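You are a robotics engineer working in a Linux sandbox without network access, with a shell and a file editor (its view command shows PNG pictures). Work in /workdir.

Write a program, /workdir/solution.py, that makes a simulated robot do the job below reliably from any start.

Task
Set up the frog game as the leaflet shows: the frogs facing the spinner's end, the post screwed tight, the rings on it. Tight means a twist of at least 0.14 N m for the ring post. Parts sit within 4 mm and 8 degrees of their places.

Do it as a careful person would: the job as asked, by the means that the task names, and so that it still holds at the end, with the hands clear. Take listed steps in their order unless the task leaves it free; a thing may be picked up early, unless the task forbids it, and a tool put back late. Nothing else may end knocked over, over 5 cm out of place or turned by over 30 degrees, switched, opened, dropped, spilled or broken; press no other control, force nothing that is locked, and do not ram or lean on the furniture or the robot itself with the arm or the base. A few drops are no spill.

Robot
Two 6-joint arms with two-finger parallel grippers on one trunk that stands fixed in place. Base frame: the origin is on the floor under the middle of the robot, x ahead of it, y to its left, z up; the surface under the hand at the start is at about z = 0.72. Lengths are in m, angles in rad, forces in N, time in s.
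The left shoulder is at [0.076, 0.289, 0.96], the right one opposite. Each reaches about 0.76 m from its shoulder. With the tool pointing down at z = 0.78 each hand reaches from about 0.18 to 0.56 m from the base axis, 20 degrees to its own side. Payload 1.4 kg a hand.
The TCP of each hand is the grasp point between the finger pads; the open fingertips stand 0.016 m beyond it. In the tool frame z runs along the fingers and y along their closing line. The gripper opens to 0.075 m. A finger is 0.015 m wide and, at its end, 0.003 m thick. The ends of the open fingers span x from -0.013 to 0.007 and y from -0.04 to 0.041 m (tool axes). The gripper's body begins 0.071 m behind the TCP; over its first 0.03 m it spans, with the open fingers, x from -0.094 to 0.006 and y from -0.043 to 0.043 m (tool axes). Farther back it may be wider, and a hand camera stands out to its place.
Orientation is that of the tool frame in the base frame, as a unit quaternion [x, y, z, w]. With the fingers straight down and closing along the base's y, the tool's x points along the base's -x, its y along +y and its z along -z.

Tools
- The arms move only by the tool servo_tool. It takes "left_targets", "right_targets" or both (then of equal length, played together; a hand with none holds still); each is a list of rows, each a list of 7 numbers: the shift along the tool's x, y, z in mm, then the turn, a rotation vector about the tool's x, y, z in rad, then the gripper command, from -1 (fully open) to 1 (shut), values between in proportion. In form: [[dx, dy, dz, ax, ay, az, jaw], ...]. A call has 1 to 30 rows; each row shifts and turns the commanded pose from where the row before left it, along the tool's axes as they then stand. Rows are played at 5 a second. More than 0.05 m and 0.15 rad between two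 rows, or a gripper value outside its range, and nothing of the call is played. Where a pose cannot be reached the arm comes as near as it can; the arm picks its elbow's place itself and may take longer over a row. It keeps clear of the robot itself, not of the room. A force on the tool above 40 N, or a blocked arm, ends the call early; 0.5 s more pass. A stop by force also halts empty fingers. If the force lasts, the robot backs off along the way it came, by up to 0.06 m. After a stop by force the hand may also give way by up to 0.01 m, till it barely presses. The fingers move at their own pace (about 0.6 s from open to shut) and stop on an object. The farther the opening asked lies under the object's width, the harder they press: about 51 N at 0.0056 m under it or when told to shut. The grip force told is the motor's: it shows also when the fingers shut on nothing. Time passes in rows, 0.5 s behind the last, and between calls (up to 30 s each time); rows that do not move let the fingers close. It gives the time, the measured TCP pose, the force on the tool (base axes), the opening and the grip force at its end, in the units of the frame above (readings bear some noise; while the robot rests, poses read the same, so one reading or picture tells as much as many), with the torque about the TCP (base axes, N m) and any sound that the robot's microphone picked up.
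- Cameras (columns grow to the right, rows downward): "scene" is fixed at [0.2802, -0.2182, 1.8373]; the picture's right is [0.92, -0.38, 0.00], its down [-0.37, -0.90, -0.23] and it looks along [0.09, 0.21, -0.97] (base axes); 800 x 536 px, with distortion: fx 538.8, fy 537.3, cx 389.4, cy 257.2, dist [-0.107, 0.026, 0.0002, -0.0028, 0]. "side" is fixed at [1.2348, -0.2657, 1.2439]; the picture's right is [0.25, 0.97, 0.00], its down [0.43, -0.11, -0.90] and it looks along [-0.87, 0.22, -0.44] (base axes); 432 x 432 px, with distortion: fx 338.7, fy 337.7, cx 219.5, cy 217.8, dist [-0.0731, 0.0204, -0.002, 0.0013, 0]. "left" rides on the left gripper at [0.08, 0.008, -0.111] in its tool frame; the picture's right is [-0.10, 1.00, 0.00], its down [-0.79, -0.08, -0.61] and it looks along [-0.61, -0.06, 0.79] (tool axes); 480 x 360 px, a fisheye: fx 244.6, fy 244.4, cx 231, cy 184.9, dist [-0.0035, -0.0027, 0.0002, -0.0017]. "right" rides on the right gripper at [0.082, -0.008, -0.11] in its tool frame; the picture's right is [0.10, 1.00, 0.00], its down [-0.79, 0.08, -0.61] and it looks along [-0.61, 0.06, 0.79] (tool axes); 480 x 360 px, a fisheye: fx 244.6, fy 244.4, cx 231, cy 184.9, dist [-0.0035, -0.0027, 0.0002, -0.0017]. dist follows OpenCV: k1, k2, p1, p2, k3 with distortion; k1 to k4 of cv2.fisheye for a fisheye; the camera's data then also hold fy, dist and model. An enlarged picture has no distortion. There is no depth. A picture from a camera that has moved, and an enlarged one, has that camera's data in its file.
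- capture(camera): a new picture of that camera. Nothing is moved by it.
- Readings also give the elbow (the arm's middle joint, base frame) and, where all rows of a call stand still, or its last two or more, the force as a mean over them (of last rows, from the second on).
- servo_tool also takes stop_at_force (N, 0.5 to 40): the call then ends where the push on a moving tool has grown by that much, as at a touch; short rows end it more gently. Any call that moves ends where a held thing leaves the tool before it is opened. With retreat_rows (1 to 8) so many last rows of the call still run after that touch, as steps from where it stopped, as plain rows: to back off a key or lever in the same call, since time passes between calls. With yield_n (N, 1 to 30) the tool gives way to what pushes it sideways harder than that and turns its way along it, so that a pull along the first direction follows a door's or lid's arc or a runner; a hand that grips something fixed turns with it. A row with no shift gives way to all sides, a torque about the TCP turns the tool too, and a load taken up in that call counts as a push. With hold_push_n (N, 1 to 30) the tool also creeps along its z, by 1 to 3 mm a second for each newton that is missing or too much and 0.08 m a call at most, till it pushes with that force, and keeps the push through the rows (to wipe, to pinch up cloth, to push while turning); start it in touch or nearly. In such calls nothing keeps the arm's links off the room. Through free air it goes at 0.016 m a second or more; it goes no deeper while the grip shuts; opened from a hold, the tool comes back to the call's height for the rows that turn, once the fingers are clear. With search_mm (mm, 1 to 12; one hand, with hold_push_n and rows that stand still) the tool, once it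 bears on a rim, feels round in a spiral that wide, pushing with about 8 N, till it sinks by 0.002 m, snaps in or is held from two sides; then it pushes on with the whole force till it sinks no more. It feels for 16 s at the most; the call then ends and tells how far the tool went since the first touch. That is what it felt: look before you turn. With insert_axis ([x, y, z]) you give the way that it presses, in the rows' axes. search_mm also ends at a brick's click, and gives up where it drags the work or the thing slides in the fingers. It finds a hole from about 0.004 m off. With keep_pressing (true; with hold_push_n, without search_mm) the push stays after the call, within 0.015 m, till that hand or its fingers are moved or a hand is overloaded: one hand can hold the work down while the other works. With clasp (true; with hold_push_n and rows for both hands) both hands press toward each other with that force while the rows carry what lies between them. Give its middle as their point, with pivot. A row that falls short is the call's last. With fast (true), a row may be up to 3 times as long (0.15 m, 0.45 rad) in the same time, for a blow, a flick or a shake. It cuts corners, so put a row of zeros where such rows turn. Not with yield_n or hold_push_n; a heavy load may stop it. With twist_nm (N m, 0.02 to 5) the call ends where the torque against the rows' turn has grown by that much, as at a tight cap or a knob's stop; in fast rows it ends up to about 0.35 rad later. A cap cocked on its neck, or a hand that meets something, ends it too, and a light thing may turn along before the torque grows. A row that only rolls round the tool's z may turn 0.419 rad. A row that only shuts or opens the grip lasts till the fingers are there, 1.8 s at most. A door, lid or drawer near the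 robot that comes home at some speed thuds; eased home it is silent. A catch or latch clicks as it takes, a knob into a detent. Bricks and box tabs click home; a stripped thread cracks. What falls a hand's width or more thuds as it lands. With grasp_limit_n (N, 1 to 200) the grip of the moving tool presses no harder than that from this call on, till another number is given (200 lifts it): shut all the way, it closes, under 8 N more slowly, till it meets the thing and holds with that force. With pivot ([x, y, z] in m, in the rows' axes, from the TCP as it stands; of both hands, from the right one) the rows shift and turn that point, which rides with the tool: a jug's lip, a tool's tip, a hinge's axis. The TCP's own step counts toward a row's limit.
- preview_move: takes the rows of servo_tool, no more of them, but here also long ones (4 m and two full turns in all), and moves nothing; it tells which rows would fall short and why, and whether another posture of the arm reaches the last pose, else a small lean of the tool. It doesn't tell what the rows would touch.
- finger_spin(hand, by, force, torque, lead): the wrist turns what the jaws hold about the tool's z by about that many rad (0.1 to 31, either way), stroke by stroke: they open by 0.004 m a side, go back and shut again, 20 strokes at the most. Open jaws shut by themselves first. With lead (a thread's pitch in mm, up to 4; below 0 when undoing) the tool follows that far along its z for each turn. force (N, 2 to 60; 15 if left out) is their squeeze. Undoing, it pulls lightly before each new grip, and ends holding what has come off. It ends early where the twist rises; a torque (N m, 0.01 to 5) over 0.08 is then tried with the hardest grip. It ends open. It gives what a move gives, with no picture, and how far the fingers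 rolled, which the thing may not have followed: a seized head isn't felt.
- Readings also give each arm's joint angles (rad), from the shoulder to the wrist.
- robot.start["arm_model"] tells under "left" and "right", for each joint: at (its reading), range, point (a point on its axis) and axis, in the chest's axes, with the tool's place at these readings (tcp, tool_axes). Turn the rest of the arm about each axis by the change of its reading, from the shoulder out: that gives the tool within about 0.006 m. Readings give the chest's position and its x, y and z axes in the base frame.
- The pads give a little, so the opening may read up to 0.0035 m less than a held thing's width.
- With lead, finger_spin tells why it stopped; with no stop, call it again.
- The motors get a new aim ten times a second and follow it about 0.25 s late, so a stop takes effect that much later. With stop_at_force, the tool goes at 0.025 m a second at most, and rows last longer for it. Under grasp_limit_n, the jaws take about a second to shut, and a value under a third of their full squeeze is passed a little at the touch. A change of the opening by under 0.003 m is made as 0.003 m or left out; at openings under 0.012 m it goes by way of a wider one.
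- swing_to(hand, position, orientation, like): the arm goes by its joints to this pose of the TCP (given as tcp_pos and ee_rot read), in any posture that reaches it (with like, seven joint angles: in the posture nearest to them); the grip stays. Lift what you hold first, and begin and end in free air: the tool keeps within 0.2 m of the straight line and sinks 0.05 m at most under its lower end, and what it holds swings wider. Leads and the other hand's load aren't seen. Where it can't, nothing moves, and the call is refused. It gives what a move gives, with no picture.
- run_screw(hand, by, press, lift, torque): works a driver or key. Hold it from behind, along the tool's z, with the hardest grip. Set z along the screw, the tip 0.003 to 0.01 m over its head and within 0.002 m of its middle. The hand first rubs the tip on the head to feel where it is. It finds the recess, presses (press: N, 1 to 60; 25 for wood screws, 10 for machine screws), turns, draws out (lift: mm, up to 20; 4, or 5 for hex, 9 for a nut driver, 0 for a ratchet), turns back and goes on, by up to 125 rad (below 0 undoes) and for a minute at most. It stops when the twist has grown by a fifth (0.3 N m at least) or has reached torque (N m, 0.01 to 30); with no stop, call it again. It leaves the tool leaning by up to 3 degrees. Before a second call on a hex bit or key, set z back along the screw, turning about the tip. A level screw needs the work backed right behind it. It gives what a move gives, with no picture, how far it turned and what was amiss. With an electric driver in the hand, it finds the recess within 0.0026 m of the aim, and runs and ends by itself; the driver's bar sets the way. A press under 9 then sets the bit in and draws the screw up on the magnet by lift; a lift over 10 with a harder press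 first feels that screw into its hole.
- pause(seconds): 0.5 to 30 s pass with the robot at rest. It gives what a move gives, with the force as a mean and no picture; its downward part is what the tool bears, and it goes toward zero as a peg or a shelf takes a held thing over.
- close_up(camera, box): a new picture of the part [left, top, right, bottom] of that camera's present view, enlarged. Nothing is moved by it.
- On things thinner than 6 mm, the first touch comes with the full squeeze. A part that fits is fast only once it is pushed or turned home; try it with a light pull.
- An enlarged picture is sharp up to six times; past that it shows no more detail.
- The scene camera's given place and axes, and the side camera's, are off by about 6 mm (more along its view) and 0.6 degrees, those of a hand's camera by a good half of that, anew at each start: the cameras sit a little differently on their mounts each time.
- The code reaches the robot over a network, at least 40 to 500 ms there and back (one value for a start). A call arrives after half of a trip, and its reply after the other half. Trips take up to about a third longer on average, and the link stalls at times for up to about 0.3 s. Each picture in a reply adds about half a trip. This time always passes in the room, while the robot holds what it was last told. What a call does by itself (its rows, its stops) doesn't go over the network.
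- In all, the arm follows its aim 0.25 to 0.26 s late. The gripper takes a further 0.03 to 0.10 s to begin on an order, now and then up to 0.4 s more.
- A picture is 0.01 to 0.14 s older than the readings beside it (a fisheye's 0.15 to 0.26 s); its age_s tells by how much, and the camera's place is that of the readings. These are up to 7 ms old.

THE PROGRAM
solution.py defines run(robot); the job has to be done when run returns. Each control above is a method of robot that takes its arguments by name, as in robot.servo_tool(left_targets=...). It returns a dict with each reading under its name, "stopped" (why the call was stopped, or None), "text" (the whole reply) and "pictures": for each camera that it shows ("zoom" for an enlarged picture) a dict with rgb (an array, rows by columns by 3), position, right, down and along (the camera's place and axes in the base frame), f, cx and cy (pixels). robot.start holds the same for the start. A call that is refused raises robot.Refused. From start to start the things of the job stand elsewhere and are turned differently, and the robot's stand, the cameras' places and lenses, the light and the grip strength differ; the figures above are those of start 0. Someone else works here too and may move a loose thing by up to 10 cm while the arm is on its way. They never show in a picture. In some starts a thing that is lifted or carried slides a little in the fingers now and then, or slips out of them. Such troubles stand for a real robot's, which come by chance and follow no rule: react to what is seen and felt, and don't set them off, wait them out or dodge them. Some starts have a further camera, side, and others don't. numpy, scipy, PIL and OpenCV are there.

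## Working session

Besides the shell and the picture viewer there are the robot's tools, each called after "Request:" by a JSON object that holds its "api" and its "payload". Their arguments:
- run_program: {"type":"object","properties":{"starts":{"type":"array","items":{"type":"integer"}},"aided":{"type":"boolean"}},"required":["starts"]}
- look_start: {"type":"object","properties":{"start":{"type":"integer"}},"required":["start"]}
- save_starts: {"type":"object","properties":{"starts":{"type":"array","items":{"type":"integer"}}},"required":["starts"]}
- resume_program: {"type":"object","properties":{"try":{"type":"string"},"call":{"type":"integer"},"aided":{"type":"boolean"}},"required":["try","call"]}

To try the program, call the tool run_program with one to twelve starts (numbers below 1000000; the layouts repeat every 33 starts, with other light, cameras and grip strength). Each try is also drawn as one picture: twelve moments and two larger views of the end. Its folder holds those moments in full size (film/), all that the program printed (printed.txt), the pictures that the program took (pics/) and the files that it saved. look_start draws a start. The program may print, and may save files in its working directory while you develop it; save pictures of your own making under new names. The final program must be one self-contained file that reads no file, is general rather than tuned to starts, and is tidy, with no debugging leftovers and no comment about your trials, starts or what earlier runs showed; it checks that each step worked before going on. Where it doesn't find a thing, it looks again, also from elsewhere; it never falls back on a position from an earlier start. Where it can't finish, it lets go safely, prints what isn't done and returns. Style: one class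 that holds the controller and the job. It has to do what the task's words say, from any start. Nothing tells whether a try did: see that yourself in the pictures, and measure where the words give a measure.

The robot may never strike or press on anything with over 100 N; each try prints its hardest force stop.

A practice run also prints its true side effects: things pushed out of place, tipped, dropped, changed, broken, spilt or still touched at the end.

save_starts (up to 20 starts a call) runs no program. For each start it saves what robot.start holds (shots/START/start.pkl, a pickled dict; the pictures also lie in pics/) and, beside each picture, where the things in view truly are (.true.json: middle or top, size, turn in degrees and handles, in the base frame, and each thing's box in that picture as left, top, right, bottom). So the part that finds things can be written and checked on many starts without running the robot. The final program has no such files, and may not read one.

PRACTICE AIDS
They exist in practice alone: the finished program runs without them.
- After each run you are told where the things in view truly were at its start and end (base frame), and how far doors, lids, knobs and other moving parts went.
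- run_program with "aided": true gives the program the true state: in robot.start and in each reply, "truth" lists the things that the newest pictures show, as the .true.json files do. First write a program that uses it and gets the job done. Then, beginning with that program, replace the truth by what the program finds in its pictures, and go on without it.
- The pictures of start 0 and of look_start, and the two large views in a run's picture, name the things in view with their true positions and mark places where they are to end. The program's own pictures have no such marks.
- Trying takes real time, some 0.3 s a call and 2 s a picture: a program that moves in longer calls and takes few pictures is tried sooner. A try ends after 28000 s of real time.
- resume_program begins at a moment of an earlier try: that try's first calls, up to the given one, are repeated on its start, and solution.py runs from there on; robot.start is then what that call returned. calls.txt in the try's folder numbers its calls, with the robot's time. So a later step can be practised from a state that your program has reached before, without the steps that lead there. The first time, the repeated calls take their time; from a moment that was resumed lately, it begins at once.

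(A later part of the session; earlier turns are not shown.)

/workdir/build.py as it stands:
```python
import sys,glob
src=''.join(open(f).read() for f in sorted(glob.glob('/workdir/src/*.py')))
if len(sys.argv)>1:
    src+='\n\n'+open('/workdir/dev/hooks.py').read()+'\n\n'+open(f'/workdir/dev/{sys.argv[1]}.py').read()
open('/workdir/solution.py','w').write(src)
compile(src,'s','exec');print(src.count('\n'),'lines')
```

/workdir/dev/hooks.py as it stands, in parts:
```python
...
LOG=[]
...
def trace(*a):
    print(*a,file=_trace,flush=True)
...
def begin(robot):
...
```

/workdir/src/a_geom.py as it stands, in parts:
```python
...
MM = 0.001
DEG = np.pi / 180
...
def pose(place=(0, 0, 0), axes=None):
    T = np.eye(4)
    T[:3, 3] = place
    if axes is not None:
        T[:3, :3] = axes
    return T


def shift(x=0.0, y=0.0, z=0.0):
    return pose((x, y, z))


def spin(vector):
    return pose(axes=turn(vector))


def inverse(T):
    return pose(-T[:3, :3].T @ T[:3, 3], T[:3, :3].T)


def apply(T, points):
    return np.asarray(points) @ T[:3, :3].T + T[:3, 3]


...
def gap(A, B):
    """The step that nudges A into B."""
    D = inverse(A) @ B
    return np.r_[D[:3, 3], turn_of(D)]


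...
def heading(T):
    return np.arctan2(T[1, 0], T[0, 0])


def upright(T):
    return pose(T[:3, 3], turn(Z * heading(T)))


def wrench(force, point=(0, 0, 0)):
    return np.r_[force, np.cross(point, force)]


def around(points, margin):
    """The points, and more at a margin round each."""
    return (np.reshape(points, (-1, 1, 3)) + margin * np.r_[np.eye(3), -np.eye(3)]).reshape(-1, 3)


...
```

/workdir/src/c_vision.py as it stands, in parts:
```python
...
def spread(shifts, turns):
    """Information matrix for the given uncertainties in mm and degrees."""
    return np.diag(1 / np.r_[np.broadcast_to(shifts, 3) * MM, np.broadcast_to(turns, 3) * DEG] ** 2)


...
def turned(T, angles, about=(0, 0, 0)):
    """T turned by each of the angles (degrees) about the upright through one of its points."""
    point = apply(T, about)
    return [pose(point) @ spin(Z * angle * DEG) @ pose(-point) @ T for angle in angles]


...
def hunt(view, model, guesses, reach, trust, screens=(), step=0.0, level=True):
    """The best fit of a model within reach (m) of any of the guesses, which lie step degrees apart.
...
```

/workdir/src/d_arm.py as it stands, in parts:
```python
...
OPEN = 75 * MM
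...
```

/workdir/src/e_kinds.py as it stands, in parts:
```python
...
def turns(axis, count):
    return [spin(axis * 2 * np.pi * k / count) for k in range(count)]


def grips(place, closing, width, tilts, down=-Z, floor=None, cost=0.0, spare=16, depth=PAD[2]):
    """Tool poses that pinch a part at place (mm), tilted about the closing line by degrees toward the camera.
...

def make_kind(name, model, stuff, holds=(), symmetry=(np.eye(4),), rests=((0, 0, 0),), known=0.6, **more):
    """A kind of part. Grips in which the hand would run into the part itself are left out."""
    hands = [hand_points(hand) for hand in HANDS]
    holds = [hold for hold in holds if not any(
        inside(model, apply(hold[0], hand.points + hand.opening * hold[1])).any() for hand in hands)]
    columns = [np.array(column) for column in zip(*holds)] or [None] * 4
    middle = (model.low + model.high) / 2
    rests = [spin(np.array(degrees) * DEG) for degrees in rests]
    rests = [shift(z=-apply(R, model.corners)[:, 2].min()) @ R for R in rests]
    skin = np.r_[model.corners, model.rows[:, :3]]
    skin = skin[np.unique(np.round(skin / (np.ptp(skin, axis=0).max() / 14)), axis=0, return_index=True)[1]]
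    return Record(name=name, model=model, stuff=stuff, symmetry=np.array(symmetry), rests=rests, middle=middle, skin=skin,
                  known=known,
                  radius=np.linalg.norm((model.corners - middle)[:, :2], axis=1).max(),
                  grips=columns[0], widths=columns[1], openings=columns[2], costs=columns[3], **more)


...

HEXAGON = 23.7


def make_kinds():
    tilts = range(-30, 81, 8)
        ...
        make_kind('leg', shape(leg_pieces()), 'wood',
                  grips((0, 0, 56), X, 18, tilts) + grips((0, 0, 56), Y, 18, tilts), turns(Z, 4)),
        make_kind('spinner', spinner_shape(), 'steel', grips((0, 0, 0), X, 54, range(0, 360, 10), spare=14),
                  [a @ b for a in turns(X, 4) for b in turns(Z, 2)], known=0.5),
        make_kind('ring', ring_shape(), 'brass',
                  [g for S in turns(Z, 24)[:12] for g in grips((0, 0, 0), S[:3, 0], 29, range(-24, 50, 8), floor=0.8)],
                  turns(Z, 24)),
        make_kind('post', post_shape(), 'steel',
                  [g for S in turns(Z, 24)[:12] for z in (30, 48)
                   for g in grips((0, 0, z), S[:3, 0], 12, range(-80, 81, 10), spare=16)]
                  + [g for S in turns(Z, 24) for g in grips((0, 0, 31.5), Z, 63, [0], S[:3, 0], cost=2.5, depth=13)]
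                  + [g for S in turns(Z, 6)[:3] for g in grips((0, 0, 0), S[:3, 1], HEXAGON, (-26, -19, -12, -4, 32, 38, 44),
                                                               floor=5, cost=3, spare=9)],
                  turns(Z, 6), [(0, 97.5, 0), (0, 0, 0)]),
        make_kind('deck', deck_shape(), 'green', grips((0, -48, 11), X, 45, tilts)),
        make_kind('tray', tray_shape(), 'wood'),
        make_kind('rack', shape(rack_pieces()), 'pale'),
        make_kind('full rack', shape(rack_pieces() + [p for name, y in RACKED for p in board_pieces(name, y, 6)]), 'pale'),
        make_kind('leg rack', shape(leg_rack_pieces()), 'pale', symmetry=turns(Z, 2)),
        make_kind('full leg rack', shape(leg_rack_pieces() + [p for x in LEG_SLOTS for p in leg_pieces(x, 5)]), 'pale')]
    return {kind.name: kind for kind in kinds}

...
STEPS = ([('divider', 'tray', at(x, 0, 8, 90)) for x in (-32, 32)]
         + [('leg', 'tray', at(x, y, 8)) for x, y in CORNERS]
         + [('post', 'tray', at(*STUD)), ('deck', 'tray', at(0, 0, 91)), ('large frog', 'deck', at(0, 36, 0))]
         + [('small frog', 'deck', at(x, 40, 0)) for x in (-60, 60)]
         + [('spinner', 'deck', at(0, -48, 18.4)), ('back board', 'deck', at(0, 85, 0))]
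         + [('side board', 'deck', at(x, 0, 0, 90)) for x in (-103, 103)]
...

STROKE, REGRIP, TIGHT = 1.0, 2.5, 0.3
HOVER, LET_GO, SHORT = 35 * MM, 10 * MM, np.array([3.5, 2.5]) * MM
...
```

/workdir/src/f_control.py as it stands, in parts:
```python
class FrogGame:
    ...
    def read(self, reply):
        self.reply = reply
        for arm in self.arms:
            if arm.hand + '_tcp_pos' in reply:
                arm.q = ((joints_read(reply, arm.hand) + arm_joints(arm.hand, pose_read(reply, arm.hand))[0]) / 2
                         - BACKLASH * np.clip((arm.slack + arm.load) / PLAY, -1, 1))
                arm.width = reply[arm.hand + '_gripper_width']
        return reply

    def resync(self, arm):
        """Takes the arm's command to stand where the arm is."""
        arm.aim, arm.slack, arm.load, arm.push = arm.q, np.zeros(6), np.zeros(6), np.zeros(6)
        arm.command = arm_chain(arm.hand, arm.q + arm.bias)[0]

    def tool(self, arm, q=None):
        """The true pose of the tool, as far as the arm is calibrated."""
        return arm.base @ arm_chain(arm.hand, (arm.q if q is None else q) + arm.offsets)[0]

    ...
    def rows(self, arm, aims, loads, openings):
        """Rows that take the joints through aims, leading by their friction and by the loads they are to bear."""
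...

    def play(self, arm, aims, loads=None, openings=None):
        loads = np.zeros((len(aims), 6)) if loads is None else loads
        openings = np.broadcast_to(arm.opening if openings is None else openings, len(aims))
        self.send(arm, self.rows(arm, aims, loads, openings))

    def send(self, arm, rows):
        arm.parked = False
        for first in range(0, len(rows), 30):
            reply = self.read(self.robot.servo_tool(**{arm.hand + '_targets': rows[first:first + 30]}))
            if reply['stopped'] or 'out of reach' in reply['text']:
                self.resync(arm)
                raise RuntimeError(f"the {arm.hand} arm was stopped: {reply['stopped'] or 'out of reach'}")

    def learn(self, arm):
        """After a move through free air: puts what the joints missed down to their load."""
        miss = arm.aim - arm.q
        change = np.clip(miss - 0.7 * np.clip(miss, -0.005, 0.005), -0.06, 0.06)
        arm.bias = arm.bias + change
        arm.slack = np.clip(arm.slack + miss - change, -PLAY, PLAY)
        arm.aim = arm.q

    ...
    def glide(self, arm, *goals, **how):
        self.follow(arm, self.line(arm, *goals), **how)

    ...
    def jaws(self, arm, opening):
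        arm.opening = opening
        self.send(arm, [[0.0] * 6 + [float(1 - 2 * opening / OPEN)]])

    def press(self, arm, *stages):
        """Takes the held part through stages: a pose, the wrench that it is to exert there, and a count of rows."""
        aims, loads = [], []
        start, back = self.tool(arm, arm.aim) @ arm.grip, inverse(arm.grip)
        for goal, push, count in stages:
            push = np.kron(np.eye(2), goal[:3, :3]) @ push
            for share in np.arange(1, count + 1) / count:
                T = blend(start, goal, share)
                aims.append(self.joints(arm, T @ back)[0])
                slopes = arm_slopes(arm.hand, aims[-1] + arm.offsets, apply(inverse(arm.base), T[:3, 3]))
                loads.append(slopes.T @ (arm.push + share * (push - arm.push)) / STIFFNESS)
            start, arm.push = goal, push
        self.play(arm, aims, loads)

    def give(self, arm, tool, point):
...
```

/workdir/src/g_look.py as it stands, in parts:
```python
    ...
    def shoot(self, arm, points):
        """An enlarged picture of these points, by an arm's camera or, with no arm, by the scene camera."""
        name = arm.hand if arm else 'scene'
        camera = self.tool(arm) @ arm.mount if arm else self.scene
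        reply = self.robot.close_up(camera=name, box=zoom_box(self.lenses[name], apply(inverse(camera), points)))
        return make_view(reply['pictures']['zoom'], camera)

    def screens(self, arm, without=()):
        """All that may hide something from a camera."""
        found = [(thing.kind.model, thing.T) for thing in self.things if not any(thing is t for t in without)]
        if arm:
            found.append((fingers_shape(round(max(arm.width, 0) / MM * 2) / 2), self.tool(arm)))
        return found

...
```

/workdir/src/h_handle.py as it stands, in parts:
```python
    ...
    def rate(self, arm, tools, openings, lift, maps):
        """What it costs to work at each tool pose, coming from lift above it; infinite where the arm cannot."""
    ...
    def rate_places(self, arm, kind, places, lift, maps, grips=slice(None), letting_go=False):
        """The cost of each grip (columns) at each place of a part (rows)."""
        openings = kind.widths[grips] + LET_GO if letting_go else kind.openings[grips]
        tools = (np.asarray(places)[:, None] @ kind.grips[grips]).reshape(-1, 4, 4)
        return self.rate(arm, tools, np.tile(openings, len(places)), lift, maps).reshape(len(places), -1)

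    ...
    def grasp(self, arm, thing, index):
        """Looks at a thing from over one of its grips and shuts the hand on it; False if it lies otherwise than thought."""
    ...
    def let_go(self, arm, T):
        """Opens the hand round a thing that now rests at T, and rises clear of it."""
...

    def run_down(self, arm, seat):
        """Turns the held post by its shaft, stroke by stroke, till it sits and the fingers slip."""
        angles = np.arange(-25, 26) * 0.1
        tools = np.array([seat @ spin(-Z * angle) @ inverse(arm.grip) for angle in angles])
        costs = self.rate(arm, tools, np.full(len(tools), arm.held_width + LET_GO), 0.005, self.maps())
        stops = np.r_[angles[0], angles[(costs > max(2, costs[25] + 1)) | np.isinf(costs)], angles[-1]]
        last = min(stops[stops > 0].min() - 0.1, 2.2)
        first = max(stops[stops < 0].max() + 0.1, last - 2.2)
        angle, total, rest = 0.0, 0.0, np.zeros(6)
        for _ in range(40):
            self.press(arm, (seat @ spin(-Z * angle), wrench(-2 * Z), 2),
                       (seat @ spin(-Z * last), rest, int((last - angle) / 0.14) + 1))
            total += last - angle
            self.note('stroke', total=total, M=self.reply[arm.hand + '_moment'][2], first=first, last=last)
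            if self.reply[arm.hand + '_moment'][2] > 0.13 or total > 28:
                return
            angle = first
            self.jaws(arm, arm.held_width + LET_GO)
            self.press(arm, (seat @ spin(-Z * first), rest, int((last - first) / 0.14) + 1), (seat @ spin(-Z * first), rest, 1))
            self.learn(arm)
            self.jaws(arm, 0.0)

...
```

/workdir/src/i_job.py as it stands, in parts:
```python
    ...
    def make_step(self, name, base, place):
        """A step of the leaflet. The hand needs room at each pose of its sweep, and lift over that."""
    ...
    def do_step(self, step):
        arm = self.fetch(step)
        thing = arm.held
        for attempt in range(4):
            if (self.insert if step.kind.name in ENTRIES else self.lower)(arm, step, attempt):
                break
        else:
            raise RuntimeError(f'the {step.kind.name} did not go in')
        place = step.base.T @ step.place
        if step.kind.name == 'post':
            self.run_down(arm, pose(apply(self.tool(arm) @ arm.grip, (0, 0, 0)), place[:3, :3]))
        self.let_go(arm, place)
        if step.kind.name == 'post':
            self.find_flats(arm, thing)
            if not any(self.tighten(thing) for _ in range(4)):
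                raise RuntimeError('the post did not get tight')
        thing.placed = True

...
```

View /tmp/m.png

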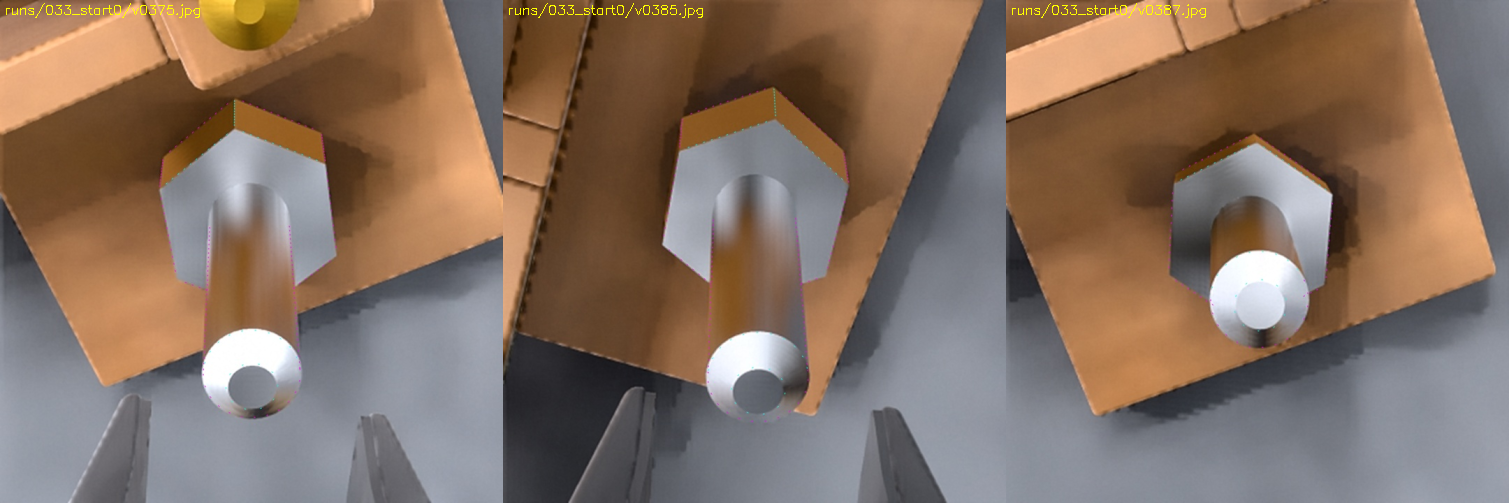

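```bash
cd /workdir && python3 - <<'EOF'
p='src/f_control.py';s=open(p).read()
s=s.replace("""    def play(self, arm, aims, loads=None, openings=None):""","""    def play(self, arm, aims, loads=None, openings=None, **stops):""")
s=s.replace("""        self.send(arm, self.rows(arm, aims, loads, openings))
""","""        return self.send(arm, self.rows(arm, aims, loads, openings), **stops)
""")
old=s[s.index("    def send(self"):s.index("    def learn(self")]
s=s.replace(old,'''    def send(self, arm, rows, **stops):
        """Plays rows; True if they were ended by the twist that was asked for."""
        arm.parked = False
        for first in range(0, len(rows), 30):
            reply = self.read(self.robot.servo_tool(**{arm.hand + '_targets': rows[first:first + 30]}, **stops))
            if reply['stopped'] or 'out of reach' in reply['text']:
                self.resync(arm)
                if stops and 'torque grew' in reply['text']:
                    return True
                raise RuntimeError(f"the {arm.hand} arm was stopped: {reply['stopped'] or 'out of reach'}")
        return False

''')
s=s.replace("def press(self, arm, *stages):","def press(self, arm, *stages, **stops):").replace("        self.play(arm, aims, loads)\n","        return self.play(arm, aims, loads, **stops)\n")
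open(p,'w').write(s)

p='src/e_kinds.py';s=open(p).read()
a=s.index("                  + [g for S in turns(Z, 6)[:3]");b=s.index("                  turns(Z, 6), [(0, 97.5")
s=s[:a]+"""                  + [g for S in turns(Z, 24)[:12] for g in grips((0, 0, 0), S[:3, 0], 27.4, (-20, -12, 0, 34, 42),
                                                                floor=4.5, cost=3, spare=9)],
"""+s[b:]
s=s.replace("HEXAGON = 23.7\n\n\n","").replace("STROKE, REGRIP, TIGHT = 1.0, 2.5, 0.3","STROKE, REGRIP = 1.0, 2.5\nSNUG, TIGHT = 0.1, 0.22")
open(p,'w').write(s)

p='src/h_handle.py';s=open(p).read()
s=s[:s.index("    def run_down(")]+'''    def screw(self, arm, twist, most):
        """Turns the held post clockwise, stroke by stroke, by at most so many rad; True once the twist is reached."""
        seat = upright(self.tool(arm) @ arm.grip)
        angles, opening, rest = np.arange(-22, 23) * 0.1, arm.held_width + LET_GO, np.zeros(6)
        tools = np.array([seat @ spin(-Z * angle) @ inverse(arm.grip) for angle in angles])
        costs = self.rate(arm, tools, np.full(len(tools), opening), 0.005, self.maps())
        stops = np.r_[angles[0], angles[(costs > max(2, costs[22] + 1)) | np.isinf(costs)], angles[-1]]
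        last = max(stops[stops > 0].min() - 0.1, 0.3)
        angle, first = 0.0, max(stops[stops < 0].max() + 0.1, last - 2.2)
        while most > 0:
            reached = self.press(arm, (seat @ spin(-Z * angle), wrench(-2 * Z), 2),
                                 (seat @ spin(-Z * last), rest, int((last - angle) / 0.13) + 3), twist_nm=twist)
            self.note('stroke', most=most, M=self.reply[arm.hand + '_moment'][2], first=first, last=last, reached=reached,
                      at=gap(seat, self.tool(arm) @ arm.grip)[5], w=arm.width / MM)
            if reached:
                return True
            most, angle = most - (last - angle), first
            self.jaws(arm, opening)
            self.press(arm, *[(seat @ spin(-Z * first), rest, rows) for rows in (int((last - first) / 0.13) + 1, 1)])
            self.learn(arm)
            self.jaws(arm, 0.0)
        return False

    def tighten(self, post):
        """Takes the standing post by its wide foot, where the fingers do not slip, and screws it tight."""
        feet = np.flatnonzero((post.kind.widths > 0.02) & (post.kind.widths < 0.03))
        for _ in range(4):
            places, maps = [post.T @ spin(-Z * angle) for angle in (0, 0.25, 0.5)], self.maps([post])
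            costs = np.array([self.rate_places(arm, post.kind, places, HOVER, maps, feet).max(0) + arm.parked
                              for arm in self.arms])
            side, index = np.unravel_index(np.argmin(costs), costs.shape)
            arm = self.arms[side]
            if np.isfinite(costs.min()) and self.grasp(arm, post, feet[index]):
                tight = self.screw(arm, TIGHT, 12)
                self.let_go(arm, pose(post.T[:3, 3], upright(self.tool(arm) @ arm.grip)[:3, :3]))
                if tight:
                    return
        raise RuntimeError('the post did not get tight')
'''
open(p,'w').write(s)
p='src/i_job.py';s=open(p).read()
a=s.index("        place = step.base.T @ step.place\n");b=s.index("        thing.placed = True")
s=s[:a]+'''        if step.kind.name == 'post':
            self.screw(arm, SNUG, 24)
        self.let_go(arm, step.base.T @ step.place)
        if step.kind.name == 'post':
            self.tighten(thing)
'''+s[b:]
open(p,'w').write(s)
EOF
cat > dev/p13.py <<'EOF'
def run(robot):
    global TIGHT
    g,tag=begin(robot)
    try:
        post=[t for t in g.things if t.kind.name=='post'][0]
        step=g.make_step(*STEPS[6]);arm=g.arms[1]
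        def flats():
            view = g.shoot(arm, around(apply(post.T, post.kind.model.corners), 0.01))
            fit = hunt(view, post.kind.model, turned(post.T, np.arange(0, 60, 10)), 0.008, spread((2, 2, 2), (0.5, 0.5, 10)), g.screens(arm, [post]), 10)
            trace('yaw',np.degrees(heading(fit.T))%60,fit.support)
        seat=step.base.T@step.place
        arm.held=None;post.T=seat;arm.bias=arm.idle_bias
        g.read(g.robot.servo_tool(right_targets=[[0.]*6+[1-2*arm.opening/OPEN]],grasp_limit_n=200))
        g.glide(arm,shift(z=0.035)@g.tool(arm));flats()
        for TIGHT in (0.1,0.15,0.22,0.3,0.4):
            trace(TIGHT,g.tighten(post));flats()
    except RuntimeError as e: print('FAILED',e);trace(_tb.format_exc())
    finally:_pickle.dump(LOG,open('log.pkl','wb'))
EOF
sed -i 's/tight = self.screw(arm, TIGHT, 12)/tight = self.screw(arm, TIGHT, 2)/' src/h_handle.py; python3 build.py p13;  sed -i 's/tight = self.screw(arm, TIGHT, 2)/tight = self.screw(arm, TIGHT, 6)/' src/h_handle.py
```

```text
1888 lines
```

Request:
{"api": "resume_program", "payload": {"try": "031_start0", "call": 373}}

```text
start 0: the program ran to its end; ended at 1048 s after 184 calls; force stops 0; side effects: none; picture: runs/034_start0/film.png
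truly, at the start (base frame, m): green game deck middle [0.474, 0.294, 0.76], turned -96.0 degrees; blue lane divider middle [0.555, -0.171, 0.748], turned -13.0 degrees; red side board middle [0.538, -0.245, 0.763], turned -13.0 degrees; blue lane divider middle [0.546, -0.208, 0.748], turned -13.0 degrees; red side board middle [0.529, -0.282, 0.763], turned -13.0 degrees; yellow back board middle [0.521, -0.319, 0.783], turned -13.0 degrees; game leg middle [0.284, 0.327, 0.77], turned -82.0 degrees; game leg middle [0.291, 0.275, 0.77], turned -82.0 degrees; game leg middle [0.298, 0.224, 0.77], turned -82.0 degrees; game leg middle [0.305, 0.172, 0.77], turned -82.0 degrees; large brass frog middle [0.628, -0.41, 0.749], turned 162.0 degrees; small brass frog middle [0.416, -0.392, 0.742], turned 47.0 degrees; small brass frog middle [0.408, -0.178, 0.742], turned -52.0 degrees; paddle spinner middle [0.341, -0.357, 0.73], turned -96.0 degrees; brass throwing ring middle [0.332, -0.254, 0.724], turned -20.0 degrees; brass throwing ring middle [0.554, -0.459, 0.724], turned -103.0 degrees
truly, at the end (base frame, m): green game deck middle [0.474, 0.294, 0.76], turned -96.0 degrees; blue lane divider middle [0.454, -0.032, 0.752], turned 0.0 degrees; red side board middle [0.538, -0.245, 0.763], turned -13.0 degrees; blue lane divider middle [0.454, 0.032, 0.752], turned 0.0 degrees; red side board middle [0.529, -0.282, 0.763], turned -13.0 degrees; yellow back board middle [0.521, -0.319, 0.783], turned -13.0 degrees; game leg middle [0.372, 0.103, 0.775], turned -180.0 degrees; game leg middle [0.371, -0.103, 0.775], turned -90.0 degrees; game leg middle [0.537, -0.103, 0.775], turned 180.0 degrees; game leg middle [0.538, 0.103, 0.775], turned 0.0 degrees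; large brass frog middle [0.628, -0.41, 0.749], turned 162.0 degrees; small brass frog middle [0.416, -0.392, 0.742], turned 47.0 degrees; small brass frog middle [0.408, -0.178, 0.742], turned -52.0 degrees; paddle spinner middle [0.341, -0.357, 0.73], turned -96.0 degrees; brass throwing ring middle [0.332, -0.254, 0.724], turned -20.0 degrees; brass throwing ring middle [0.554, -0.459, 0.724], turned -103.0 degrees
FAILED the post did not get tight
```

```bash
cd /workdir && cat runs/034_start0/trace.txt | cut -c1-300 | grep -v "at grip"
```

```text
resumed /workdir/runs/031_start0/ck_0373_snug_745.50.pkl
yaw 46.153380504129316 0.8615082356176391
[381 767s] locate post sup=0.91 n=109 sh=1.00 off=[-1.81 -0.09 -0.91 -0.39 -0.3  16.05]
[383 769s] locate post sup=0.91 n=109 sh=1.00 off=[ 0.56 -0.54 -0.81 -0.45 -0.35  0.78]
[386 774s] shut width=25.9 miss=[-0.92 -0.72  0.85  0.27 -0.06  0.11]
[387 777s] stroke most=2 M=-0.21 first=0.0 last=0.7 reached=False at=-0.7 w=23.8
[391 783s] stroke most=1.3 M=0.01 first=0.0 last=0.7 reached=True at=-0.01 w=25.2
0.1 None
yaw 45.4169828978806 0.0
[396 788s] locate post sup=0.94 n=108 sh=1.00 off=[  0.4   -2.    -0.64  -0.45  -0.4  -16.02]
[398 791s] locate post sup=0.88 n=167 sh=1.00 off=[ 0.28  1.37 -1.89 -0.4  -0.62 -0.47]
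[401 796s] shut width=24.8 miss=[-0.93 -0.5   0.24  0.15 -0.12  0.37]
[402 799s] stroke most=2 M=0.09 first=-0.2 last=0.7 reached=False at=-0.7 w=22.7
[406 805s] stroke most=1.3 M=0.25 first=-0.2 last=0.7 reached=True at=0.21 w=23.4
0.15 None
yaw 41.01835374243875 0.0
[411 811s] locate post sup=0.87 n=169 sh=1.00 off=[  0.38  -0.82  -1.83  -0.39  -0.54 -11.46]
[413 814s] locate post sup=0.91 n=109 sh=1.00 off=[-0.82 -0.6  -0.94 -0.41 -0.41 -0.53]
[418 821s] shut width=24.8 miss=[ 1.12 -0.05 -0.51 -0.11 -0.11 -0.05]
[419 824s] stroke most=2 M=0.07 first=0.0 last=0.7 reached=False at=-0.71 w=22.7
[423 832s] stroke most=1.3 M=0.03 first=0.0 last=0.7 reached=False at=-0.71 w=22.7
[427 839s] stroke most=0.6 M=0.06 first=0.0 last=0.7 reached=False at=-0.71 w=22.7
[434 849s] locate post sup=0.88 n=169 sh=1.00 off=[ 0.52  0.97 -1.79 -0.38 -0.57  2.25]
[438 856s] shut width=24.8 miss=[ 0.04 -0.36  0.48  0.07 -0.09 -0.01]
[439 858s] stroke most=2 M=-0.19 first=-0.1 last=0.7 reached=False at=-0.71 w=23.4
[443 865s] stroke most=1.3 M=0.15 first=-0.1 last=0.7 reached=True at=0.04 w=24.5
0.22 None
yaw 34.38894357197054 0.0
[448 871s] locate post sup=0.92 n=108 sh=1.00 off=[ 0.88 -1.19 -0.98 -0.44 -0.5  -5.04]
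[454 879s] shut width=25.9 miss=[ 0.73 -0.11 -0.36 -0.01  0.16  0.14]
[455 882s] stroke most=2 M=-0.22 first=-0.3 last=0.4 reached=False at=-0.41 w=23.8
[459 889s] stroke most=1.6 M=-0.2 first=-0.3 last=0.4 reached=False at=-0.41 w=23.8
[463 896s] stroke most=0.9 M=-0.19 first=-0.3 last=0.4 reached=False at=-0.4 w=23.8
[467 904s] stroke most=0.2 M=-0.24 first=-0.3 last=0.4 reached=False at=-0.41 w=23.8
[474 913s] locate post sup=0.92 n=109 sh=1.00 off=[ -0.87   0.05  -0.72  -0.42  -0.27 -17.19]
[476 916s] locate post sup=0.88 n=168 sh=1.00 off=[ 0.44  0.99 -1.81 -0.37 -0.63 -0.76]
[480 922s] shut width=25.2 miss=[-0.1  -0.15 -0.13  0.13  0.15  0.27]
[481 925s] stroke most=2 M=0.12 first=-0.1 last=0.7 reached=False at=-0.7 w=22.7
[485 931s] stroke most=1.3 M=0.08 first=-0.1 last=0.7 reached=True at=0.04 w=24.8
0.3 None
yaw 31.686662675534976 0.0
[490 937s] locate post sup=0.93 n=108 sh=1.00 off=[ 0.63 -0.46 -1.25 -0.41 -0.49 -2.2 ]
[497 947s] shut width=25.9 miss=[ 1.01 -0.12  0.82  0.17  0.03 -0.04]
[498 950s] stroke most=2 M=-0.25 first=-0.2 last=0.4 reached=False at=-0.42 w=23.4
[502 956s] stroke most=1.6 M=-0.22 first=-0.2 last=0.4 reached=False at=-0.41 w=23.8
[506 963s] stroke most=1.0 M=-0.2 first=-0.2 last=0.4 reached=False at=-0.42 w=23.8
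[510 970s] stroke most=0.4 M=-0.21 first=-0.2 last=0.4 reached=False at=-0.4 w=23.8
[517 980s] locate post sup=0.88 n=169 sh=1.00 off=[  0.45  -0.11  -1.7   -0.48  -0.61 -11.32]
[519 982s] locate post sup=0.93 n=108 sh=1.00 off=[-0.79 -0.12 -0.96 -0.3  -0.38 -0.45]
[523 988s] shut width=24.8 miss=[-0.35 -0.15 -0.01 -0.14 -0.06  0.25]
[524 991s] stroke most=2 M=0.1 first=0.0 last=0.7 reached=False at=-0.71 w=22.7
[528 999s] stroke most=1.3 M=0.21 first=0.0 last=0.7 reached=False at=-0.71 w=22.7
[532 1007s] stroke most=0.6 M=0.14 first=0.0 last=0.7 reached=False at=-0.7 w=22.7
[539 1017s] locate post sup=0.92 n=109 sh=1.00 off=[-0.04 -1.1  -1.56 -0.47 -0.17  2.55]
[543 1023s] shut width=24.8 miss=[-0.28  0.52 -0.73 -0.08 -0.1   0.05]
[544 1026s] stroke most=2 M=-0.2 first=0.0 last=0.7 reached=False at=-0.71 w=23.8
[548 1033s] stroke most=1.3 M=-0.21 first=0.0 last=0.7 reached=False at=-0.71 w=23.8
[552 1040s] stroke most=0.6 M=-0.21 first=0.0 last=0.7 reached=False at=-0.72 w=23.8
Traceback (most recent call last):
  File "solution.py", line 1886, in run
    trace(TIGHT,g.tighten(post));flats()
                ~~~~~~~~~^^^^^^
  File "solution.py", line 1748, in tighten
    raise RuntimeError('the post did not get tight')
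RuntimeError: the post did not get tight
```

```bash
cd /workdir && python3 - <<'EOF'
p='src/f_control.py';s=open(p).read()
s=s.replace("openings=None, **stops):","openings=None):").replace("        return self.send(arm, self.rows(arm, aims, loads, openings), **stops)\n","        self.send(arm, self.rows(arm, aims, loads, openings))\n")
old=s[s.index("    def send(self"):s.index("    def learn(self")]
s=s.replace(old,'''    def send(self, arm, rows):
        arm.parked = False
        for first in range(0, len(rows), 30):
            reply = self.read(self.robot.servo_tool(**{arm.hand + '_targets': rows[first:first + 30]}))
            if reply['stopped'] or 'out of reach' in reply['text']:
                self.resync(arm)
                raise RuntimeError(f"the {arm.hand} arm was stopped: {reply['stopped'] or 'out of reach'}")

''')
s=s.replace("def press(self, arm, *stages, **stops):","def press(self, arm, *stages):").replace("        return self.play(arm, aims, loads, **stops)\n","        self.play(arm, aims, loads)\n")
s=s.replace("""                arm.width = reply[arm.hand + '_gripper_width']
""","""                arm.width, arm.twist = reply[arm.hand + '_gripper_width'], reply[arm.hand + '_moment'][2]
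""")
open(p,'w').write(s)

p='src/e_kinds.py';s=open(p).read()
s=s.replace("""for S in turns(Z, 24)[:12] for g in grips((0, 0, 0), S[:3, 0], 27.4, (-20, -12, 0, 34, 42),
                                                                floor=4.5, cost=3, spare=9)],
                  turns(Z, 6), [(0, 97.5, 0), (0, 0, 0)]),""","""for S in turns(Z, 6)[:3] for g in grips((0, 0, 0), S[:3, 0], 24, (-26, -19, -12, -4, 32, 38, 44),
                                                              floor=5, cost=3, spare=10)],
                  turns(Z, 6), [at(0, 0, 13.6) @ spin(Y * 97.5 * DEG), np.eye(4)]),""")
s=s.replace("rests=((0, 0, 0),), known","rests=None, known")
s=s.replace("""    rests = [spin(np.array(degrees) * DEG) for degrees in rests]
    rests = [shift(z=-apply(R, model.corners)[:, 2].min()) @ R for R in rests]
""","""    rests = rests or [shift(z=-model.low[2])]
""")
s=s.replace("SNUG, TIGHT = 0.1, 0.22","SNUG, TIGHT = 0.11, 0.27")
s=s.replace("range(-80, 81, 10), spare=16)]","range(-140, 141, 10), spare=16)]")
open(p,'w').write(s)

p='src/h_handle.py';s=open(p).read()
s=s[:s.index("    def screw(")]+'''    def run_down(self, arm):
        """Turns the held post clockwise by its shaft, stroke by stroke, till it sits and the fingers slip."""
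        seat = upright(self.tool(arm) @ arm.grip)
        angles, opening, rest = np.arange(-22, 23) * 0.1, arm.held_width + LET_GO, np.zeros(6)
        tools = np.array([seat @ spin(-Z * angle) @ inverse(arm.grip) for angle in angles])
        costs = self.rate(arm, tools, np.full(len(tools), opening), 0.005, self.maps())
        stops = np.r_[angles[0], angles[(costs > max(2, costs[22] + 1)) | np.isinf(costs)], angles[-1]]
        last = max(stops[stops > 0].min() - 0.1, 0.5)
        first = max(stops[stops < 0].max() + 0.1, last - 2.4)
        angle, total, slips = 0.0, 0.0, 0
        while True:
            self.press(arm, (seat @ spin(-Z * angle), wrench(-2 * Z), 2),
                       (seat @ spin(-Z * last), rest, int((last - angle) / 0.14) + 1))
            total, slips, angle = total + last - angle, slips + (arm.twist > SNUG), first
            self.note('stroke', total=total, M=arm.twist, first=first, last=last)
            if slips > 1 or total > 28:
                return
            self.jaws(arm, opening)
            self.press(arm, *[(seat @ spin(-Z * first), rest, rows) for rows in (int((last - first) / 0.14) + 1, 1)])
            self.learn(arm)
            self.jaws(arm, 0.0)

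    def grasp_post(self, post, grips, sweep):
        """Takes the post on its stud by one of these grips, with room to turn by sweep; gives the arm, if one can."""
        for _ in range(4):
            places, maps = [post.T @ spin(-Z * angle) for angle in np.linspace(0, sweep, 3)], self.maps([post])
            costs = np.array([self.rate_places(arm, post.kind, places, HOVER, maps, grips).max(0) + arm.parked
                              for arm in self.arms])
            side, index = np.unravel_index(np.argmin(costs), costs.shape)
            if np.isfinite(costs.min()) and self.grasp(self.arms[side], post, grips[index]):
                return self.arms[side]

    def find_turn(self, arm, post):
        """Sees how the foot of the post is turned."""
        view = self.shoot(arm, around(apply(post.T, post.kind.model.corners), 0.01))
        fit = hunt(view, post.kind.model, turned(post.T, range(0, 60, 10)), 0.008, spread(2, (0.5, 0.5, 10)),
                   self.screens(arm, [post]), 10)
        self.note('turn', view, post.kind.model, fit, yaw=np.degrees(heading(fit.T)) % 60)
        post.T = pose(post.T[:3, 3], upright(fit.T)[:3, :3])

    def tighten(self, arm):
        """Turns the post, held by its foot, in small steps up to the twist TIGHT; gives the most twist felt."""
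        seat, most = self.tool(arm) @ arm.grip, 0.0
        for angle in np.arange(1, 11) * 0.04:
            self.press(arm, (seat @ spin(-Z * angle), np.zeros(6), 1))
            most = max(most, arm.twist)
            self.note('tighten', angle=angle, M=arm.twist, w=arm.width / MM)
            if most > TIGHT:
                break
        return most

    def screw_on(self, arm, step):
        """Screws the post, which the hand holds on its stud, down and tight."""
        post = arm.held
        feet = np.flatnonzero((post.kind.widths > 0.02) & (post.kind.widths < 0.03))
        for _ in range(3):
            self.run_down(arm)
            twist = arm.twist
            self.let_go(arm, step.base.T @ step.place)
            self.find_turn(arm, post)
            arm = self.grasp_post(post, feet, 0.25)
            if arm:
                twist = self.tighten(arm)
                self.let_go(arm, post.T)
            if twist > 0.19:
                return
            arm = self.grasp_post(post, step.grips, STROKE)
            if not arm:
                break
        raise RuntimeError('the post did not get tight')
'''
open(p,'w').write(s)
p='src/i_job.py';s=open(p).read()
a=s.index("        if step.kind.name == 'post':\n            self.screw");b=s.index("        thing.placed = True")
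s=s[:a]+'''        if step.kind.name == 'post':
            self.screw_on(arm, step)
        else:
            self.let_go(arm, step.base.T @ step.place)
'''+s[b:]
open(p,'w').write(s)
EOF
python3 build.py p3; python3 w/plan.py "[6,7]"
```

```text
1905 lines
0 2s po:[rLR] de:l1/18
1 2s po:r5/48>r1/0 de:l1/10
2 2s po:[rLR] de:l1/18
3 3s po:[lrLR] de:l1/10
4 2s po:[rLR] de:l1/18
5 0s po:[L] de:l1/18
6 2s po:[rR] de:l1/26
7 2s po:[lrL] de:l1/18
8 2s po:[rLR] de:l1/10
9 2s po:[rLR] de:l1/18
10 2s po:[rLR] de:l1/18
11 2s po:[rR] de:l2/34
```

Request:
{"api": "resume_program", "payload": {"try": "025_start0", "call": 284}}

```text
start 0: the program ran to its end; ended at 531 s after 0 calls; force stops 0; side effects: none; picture: runs/035_start0/film.png
truly, at the start (base frame, m): green game deck middle [0.474, 0.294, 0.76], turned -96.0 degrees; blue lane divider middle [0.555, -0.171, 0.748], turned -13.0 degrees; red side board middle [0.538, -0.245, 0.763], turned -13.0 degrees; blue lane divider middle [0.546, -0.208, 0.748], turned -13.0 degrees; red side board middle [0.529, -0.282, 0.763], turned -13.0 degrees; yellow back board middle [0.521, -0.319, 0.783], turned -13.0 degrees; game leg middle [0.284, 0.327, 0.77], turned -82.0 degrees; game leg middle [0.291, 0.275, 0.77], turned -82.0 degrees; game leg middle [0.298, 0.224, 0.77], turned -82.0 degrees; game leg middle [0.305, 0.172, 0.77], turned -82.0 degrees; large brass frog middle [0.628, -0.41, 0.749], turned 162.0 degrees; small brass frog middle [0.416, -0.392, 0.742], turned 47.0 degrees; small brass frog middle [0.408, -0.178, 0.742], turned -52.0 degrees; paddle spinner middle [0.341, -0.357, 0.73], turned -96.0 degrees; brass throwing ring middle [0.332, -0.254, 0.724], turned -20.0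 degrees; brass throwing ring middle [0.554, -0.459, 0.724], turned -103.0 degrees
truly, at the end (base frame, m): green game deck middle [0.474, 0.294, 0.76], turned -96.0 degrees; blue lane divider middle [0.454, -0.032, 0.752], turned 0.0 degrees; red side board middle [0.538, -0.245, 0.763], turned -13.0 degrees; blue lane divider middle [0.454, 0.032, 0.752], turned 0.0 degrees; red side board middle [0.529, -0.282, 0.763], turned -13.0 degrees; yellow back board middle [0.521, -0.319, 0.783], turned -13.0 degrees; game leg middle [0.372, 0.103, 0.775], turned -180.0 degrees; game leg middle [0.372, -0.103, 0.775], turned -89.0 degrees; game leg middle [0.538, -0.104, 0.775], turned 180.0 degrees; game leg middle [0.538, 0.103, 0.775], turned 1.0 degrees; large brass frog middle [0.628, -0.41, 0.749], turned 162.0 degrees; small brass frog middle [0.416, -0.392, 0.742], turned 47.0 degrees; small brass frog middle [0.408, -0.178, 0.742], turned -52.0 degrees; paddle spinner middle [0.341, -0.357, 0.73], turned -96.0 degrees; brass throwing ring middle [0.332, -0.254, 0.724], turned -20.0 degrees; brass throwing ring middle [0.554, -0.459, 0.724], turned -103.0 degrees
FAILED no way was found to take the post to its place
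```

```bash
cd /workdir && cat runs/035_start0/trace.txt | cut -c1-300 | grep -v "at grip"
```

```text
resumed /workdir/runs/025_start0/ck_0284_6_531.80.pkl
Traceback (most recent call last):
  File "solution.py", line 1903, in run
    g.do_step(g.make_step(*STEPS[k]));checkpoint(g,k+1)
    ~~~~~~~~~^^^^^^^^^^^^^^^^^^^^^^^^
  File "solution.py", line 1807, in do_step
    arm = self.fetch(step)
  File "solution.py", line 1795, in fetch
    raise RuntimeError(f'no way was found to take the {step.kind.name} to its place')
RuntimeError: no way was found to take the post to its place
```

```bash
cd /workdir && python3 - <<'EOF'
p='src/e_kinds.py';s=open(p).read()
s=s.replace("for z in (30, 48)","for z in (26, 48)").replace("range(-140, 141, 10), spare=16)]","range(-140, 141, 10), spare=16, depth=12.5)]").replace("cost=2.5, depth=13)]","cost=2.5, depth=12.5)]")
open(p,'w').write(s)
EOF
python3 build.py p3; python3 w/plan.py "[6]"
```

```text
1905 lines
0 4s po:r10/19>r5/48>r1/0
1 2s po:r5/48>r1/0
2 4s po:r9/3>r6/48>r1/0
3 4s po:r9/17>r6/48>r1/0
4 4s po:r9/8>r6/48>r1/0
5 0s po:[L]
6 4s po:r9/3>r5/48>r1/0
7 4s po:r9/3>l6/48>l1/0
8 4s po:r11/33>l6/48>l1/0
9 4s po:r9/8>r6/48>r1/0
10 4s po:r11/19>r6/48>r1/0
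11 3s po:r10/19>l6/48>r1/0
```

Request:
{"api": "resume_program", "payload": {"try": "025_start0", "call": 284}}

```text
start 0: the program ran to its end; ended at 831 s after 139 calls; force stops 0; side effects: none; picture: runs/036_start0/film.png
truly, at the start (base frame, m): green game deck middle [0.474, 0.294, 0.76], turned -96.0 degrees; blue lane divider middle [0.555, -0.171, 0.748], turned -13.0 degrees; red side board middle [0.538, -0.245, 0.763], turned -13.0 degrees; blue lane divider middle [0.546, -0.208, 0.748], turned -13.0 degrees; red side board middle [0.529, -0.282, 0.763], turned -13.0 degrees; yellow back board middle [0.521, -0.319, 0.783], turned -13.0 degrees; game leg middle [0.284, 0.327, 0.77], turned -82.0 degrees; game leg middle [0.291, 0.275, 0.77], turned -82.0 degrees; game leg middle [0.298, 0.224, 0.77], turned -82.0 degrees; game leg middle [0.305, 0.172, 0.77], turned -82.0 degrees; large brass frog middle [0.628, -0.41, 0.749], turned 162.0 degrees; small brass frog middle [0.416, -0.392, 0.742], turned 47.0 degrees; small brass frog middle [0.408, -0.178, 0.742], turned -52.0 degrees; paddle spinner middle [0.341, -0.357, 0.73], turned -96.0 degrees; brass throwing ring middle [0.332, -0.254, 0.724], turned -20.0 degrees; brass throwing ring middle [0.554, -0.459, 0.724], turned -103.0 degrees
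truly, at the end (base frame, m): green game deck middle [0.454, 0.0, 0.823], turned -90.0 degrees; blue lane divider middle [0.454, -0.033, 0.752], turned 0.0 degrees; red side board middle [0.538, -0.245, 0.763], turned -13.0 degrees; blue lane divider middle [0.454, 0.031, 0.752], turned 0.0 degrees; red side board middle [0.529, -0.282, 0.763], turned -13.0 degrees; yellow back board middle [0.521, -0.319, 0.783], turned -13.0 degrees; game leg middle [0.372, 0.102, 0.775], turned 180.0 degrees; game leg middle [0.371, -0.104, 0.775], turned -90.0 degrees; game leg middle [0.537, -0.104, 0.775], turned 180.0 degrees; game leg middle [0.538, 0.102, 0.775], turned 0.0 degrees; large brass frog middle [0.628, -0.41, 0.749], turned 162.0 degrees; small brass frog middle [0.416, -0.392, 0.742], turned 47.0 degrees; small brass frog middle [0.408, -0.178, 0.742], turned -52.0 degrees; paddle spinner middle [0.341, -0.357, 0.73], turned -96.0 degrees; brass throwing ring middle [0.332, -0.254, 0.724], turned -20.0 degrees; brass throwing ring middle [0.554, -0.459, 0.724], turned -103.0 degrees
```

```bash
cd /workdir && cat runs/036_start0/trace.txt | cut -c1-300 | grep -v "at grip"
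```

```text
resumed /workdir/runs/025_start0/ck_0284_6_531.80.pkl
[284 532s] plan post hand=right cost=11.47 rest=True tilt=15.03
[287 544s] locate post sup=0.85 n=184 sh=0.91 off=[ 2.94 -1.31  0.48 -0.03 -0.15  0.03]
[290 549s] shut width=10.4 miss=[ 1.21 -0.49 -0.29  0.03  0.26  0.07]
[293 557s] held post sup=0.85 n=153 sh=0.77 off=[ 1.01  0.42  0.34 -0.09 -0.26  0.08] slid=False
[297 564s] plan post hand=left cost=6.26 rest=True tilt=47.5
[300 578s] locate post sup=0.88 n=200 sh=1.00 off=[ 0.06 -2.33 -3.73 -0.4  -0.29 -0.04]
[307 587s] shut width=10.4 miss=[-1.95  0.74  0.51 -0.1  -0.15  0.07]
[311 598s] held post sup=0.90 n=66 sh=0.40 off=[ 0.33 -0.19  0.67 -0.32 -0.52  0.03] slid=False
[315 604s] plan post hand=left cost=1.34 rest=False tilt=0.0
[317 612s] locate post sup=0.93 n=221 sh=1.00 off=[ 1.28  1.55 -0.66  0.36 -0.24 -0.47]
[320 616s] shut width=10.4 miss=[-0.25 -1.43  0.55  0.3  -0.04 -0.19]
[323 622s] held post sup=0.74 n=179 sh=0.81 off=[-0.46  0.29 -0.04  0.1  -0.21 -0.19] slid=False
[323 622s] locate tray sup=0.85 n=203 sh=0.24 off=[ 1.52 -0.42 -0.4   0.23  0.02  0.3 ]
[327 628s] over     off=[-0.25  0.22 15.23 -0.13  0.12  0.1 ]
[328 630s] landed   off=[ 2.2   0.75 10.69  0.18 -0.49  0.04]
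[329 636s] jiggled  off=[ 1.66  0.93 10.72  0.51 -0.35  0.12]
[330 637s] home     off=[ 2.09  0.83 10.17  0.45 -0.46  0.21]
[334 642s] held post sup=0.71 n=179 sh=0.81 off=[-0.64  0.28  0.17  0.14 -0.07 -0.08] slid=False
[334 642s] locate tray sup=0.88 n=219 sh=0.26 off=[-0.16 -0.17 -0.06  0.12 -0.12 -0.08]
[336 645s] over     off=[ 0.68  0.43 15.91 -0.1  -0.15  0.07]
[337 647s] landed   off=[-0.61 -0.43  2.24 -0.03 -0.03  0.06]
[338 648s] home     off=[-0.22 -0.98  2.14 -0.09  0.06  0.  ]
[339 651s] stroke total=1.1 M=0.08 first=-0.5 last=1.1
[343 661s] stroke total=2.7 M=0.09 first=-0.5 last=1.1
[347 670s] stroke total=4.3 M=0.11 first=-0.5 last=1.1
[351 679s] stroke total=5.9 M=0.11 first=-0.5 last=1.1
[355 689s] stroke total=7.5 M=0.08 first=-0.5 last=1.1
[359 698s] stroke total=9.1 M=0.07 first=-0.5 last=1.1
[363 707s] stroke total=10.7 M=0.06 first=-0.5 last=1.1
[367 716s] stroke total=12.3 M=0.08 first=-0.5 last=1.1
[371 725s] stroke total=13.9 M=0.1 first=-0.5 last=1.1
[375 735s] stroke total=15.5 M=0.08 first=-0.5 last=1.1
[379 744s] stroke total=17.1 M=0.06 first=-0.5 last=1.1
[383 753s] stroke total=18.7 M=0.14 first=-0.5 last=1.1
[387 762s] stroke total=20.3 M=0.24 first=-0.5 last=1.1
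[390 765s] turn sup=0.82 n=221 sh=1.00 yaw=36.61
[394 781s] locate post sup=0.95 n=98 sh=1.00 off=[-0.39 -1.56 -1.78 -0.33  0.25  0.27]
[398 787s] shut width=22.7 miss=[-0.04  0.07  0.33  0.06  0.13 -0.01]
[399 788s] tighten angle=0.04 M=0.26 w=22.7
[400 789s] tighten angle=0.08 M=0.22 w=22.7
[401 790s] tighten angle=0.12 M=0.26 w=22.7
[402 790s] tighten angle=0.16 M=0.46 w=22.7
== checkpoint 7 call 404 cpu 13
[404 794s] plan deck hand=left cost=1.32 rest=False tilt=18.0
[407 805s] locate deck sup=0.84 n=1057 sh=0.78 off=[-3.6  -0.57 -0.42 -0.1   0.56 -0.01]
[411 812s] shut width=45.0 miss=[ 0.73  0.68  0.04 -0.1   0.17  0.01]
[414 817s] held deck sup=0.82 n=885 sh=0.66 off=[-0.01 -0.12  0.68  0.13  0.01  0.22] slid=False
[414 817s] locate tray sup=0.79 n=331 sh=0.35 off=[-3.11  3.79 -0.34  0.07  0.03  0.17]
[416 820s] held deck sup=0.81 n=884 sh=0.66 off=[ 0.04 -0.13  0.75  0.16  0.    0.2 ] slid=False
[416 820s] locate tray sup=0.80 n=370 sh=0.39 off=[-0.03 -0.53 -0.26  0.04  0.03 -0.16]
[419 824s] over     off=[ 0.46 -0.54 19.13  0.14  0.04 -0.21]
[420 826s] landed   off=[-0.69 -1.    1.01 -0.42 -0.09  0.16]
[421 828s] home     off=[-1.16 -0.82 -0.8  -0.2   0.09  0.04]
== checkpoint 8 call 423 cpu 17
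```

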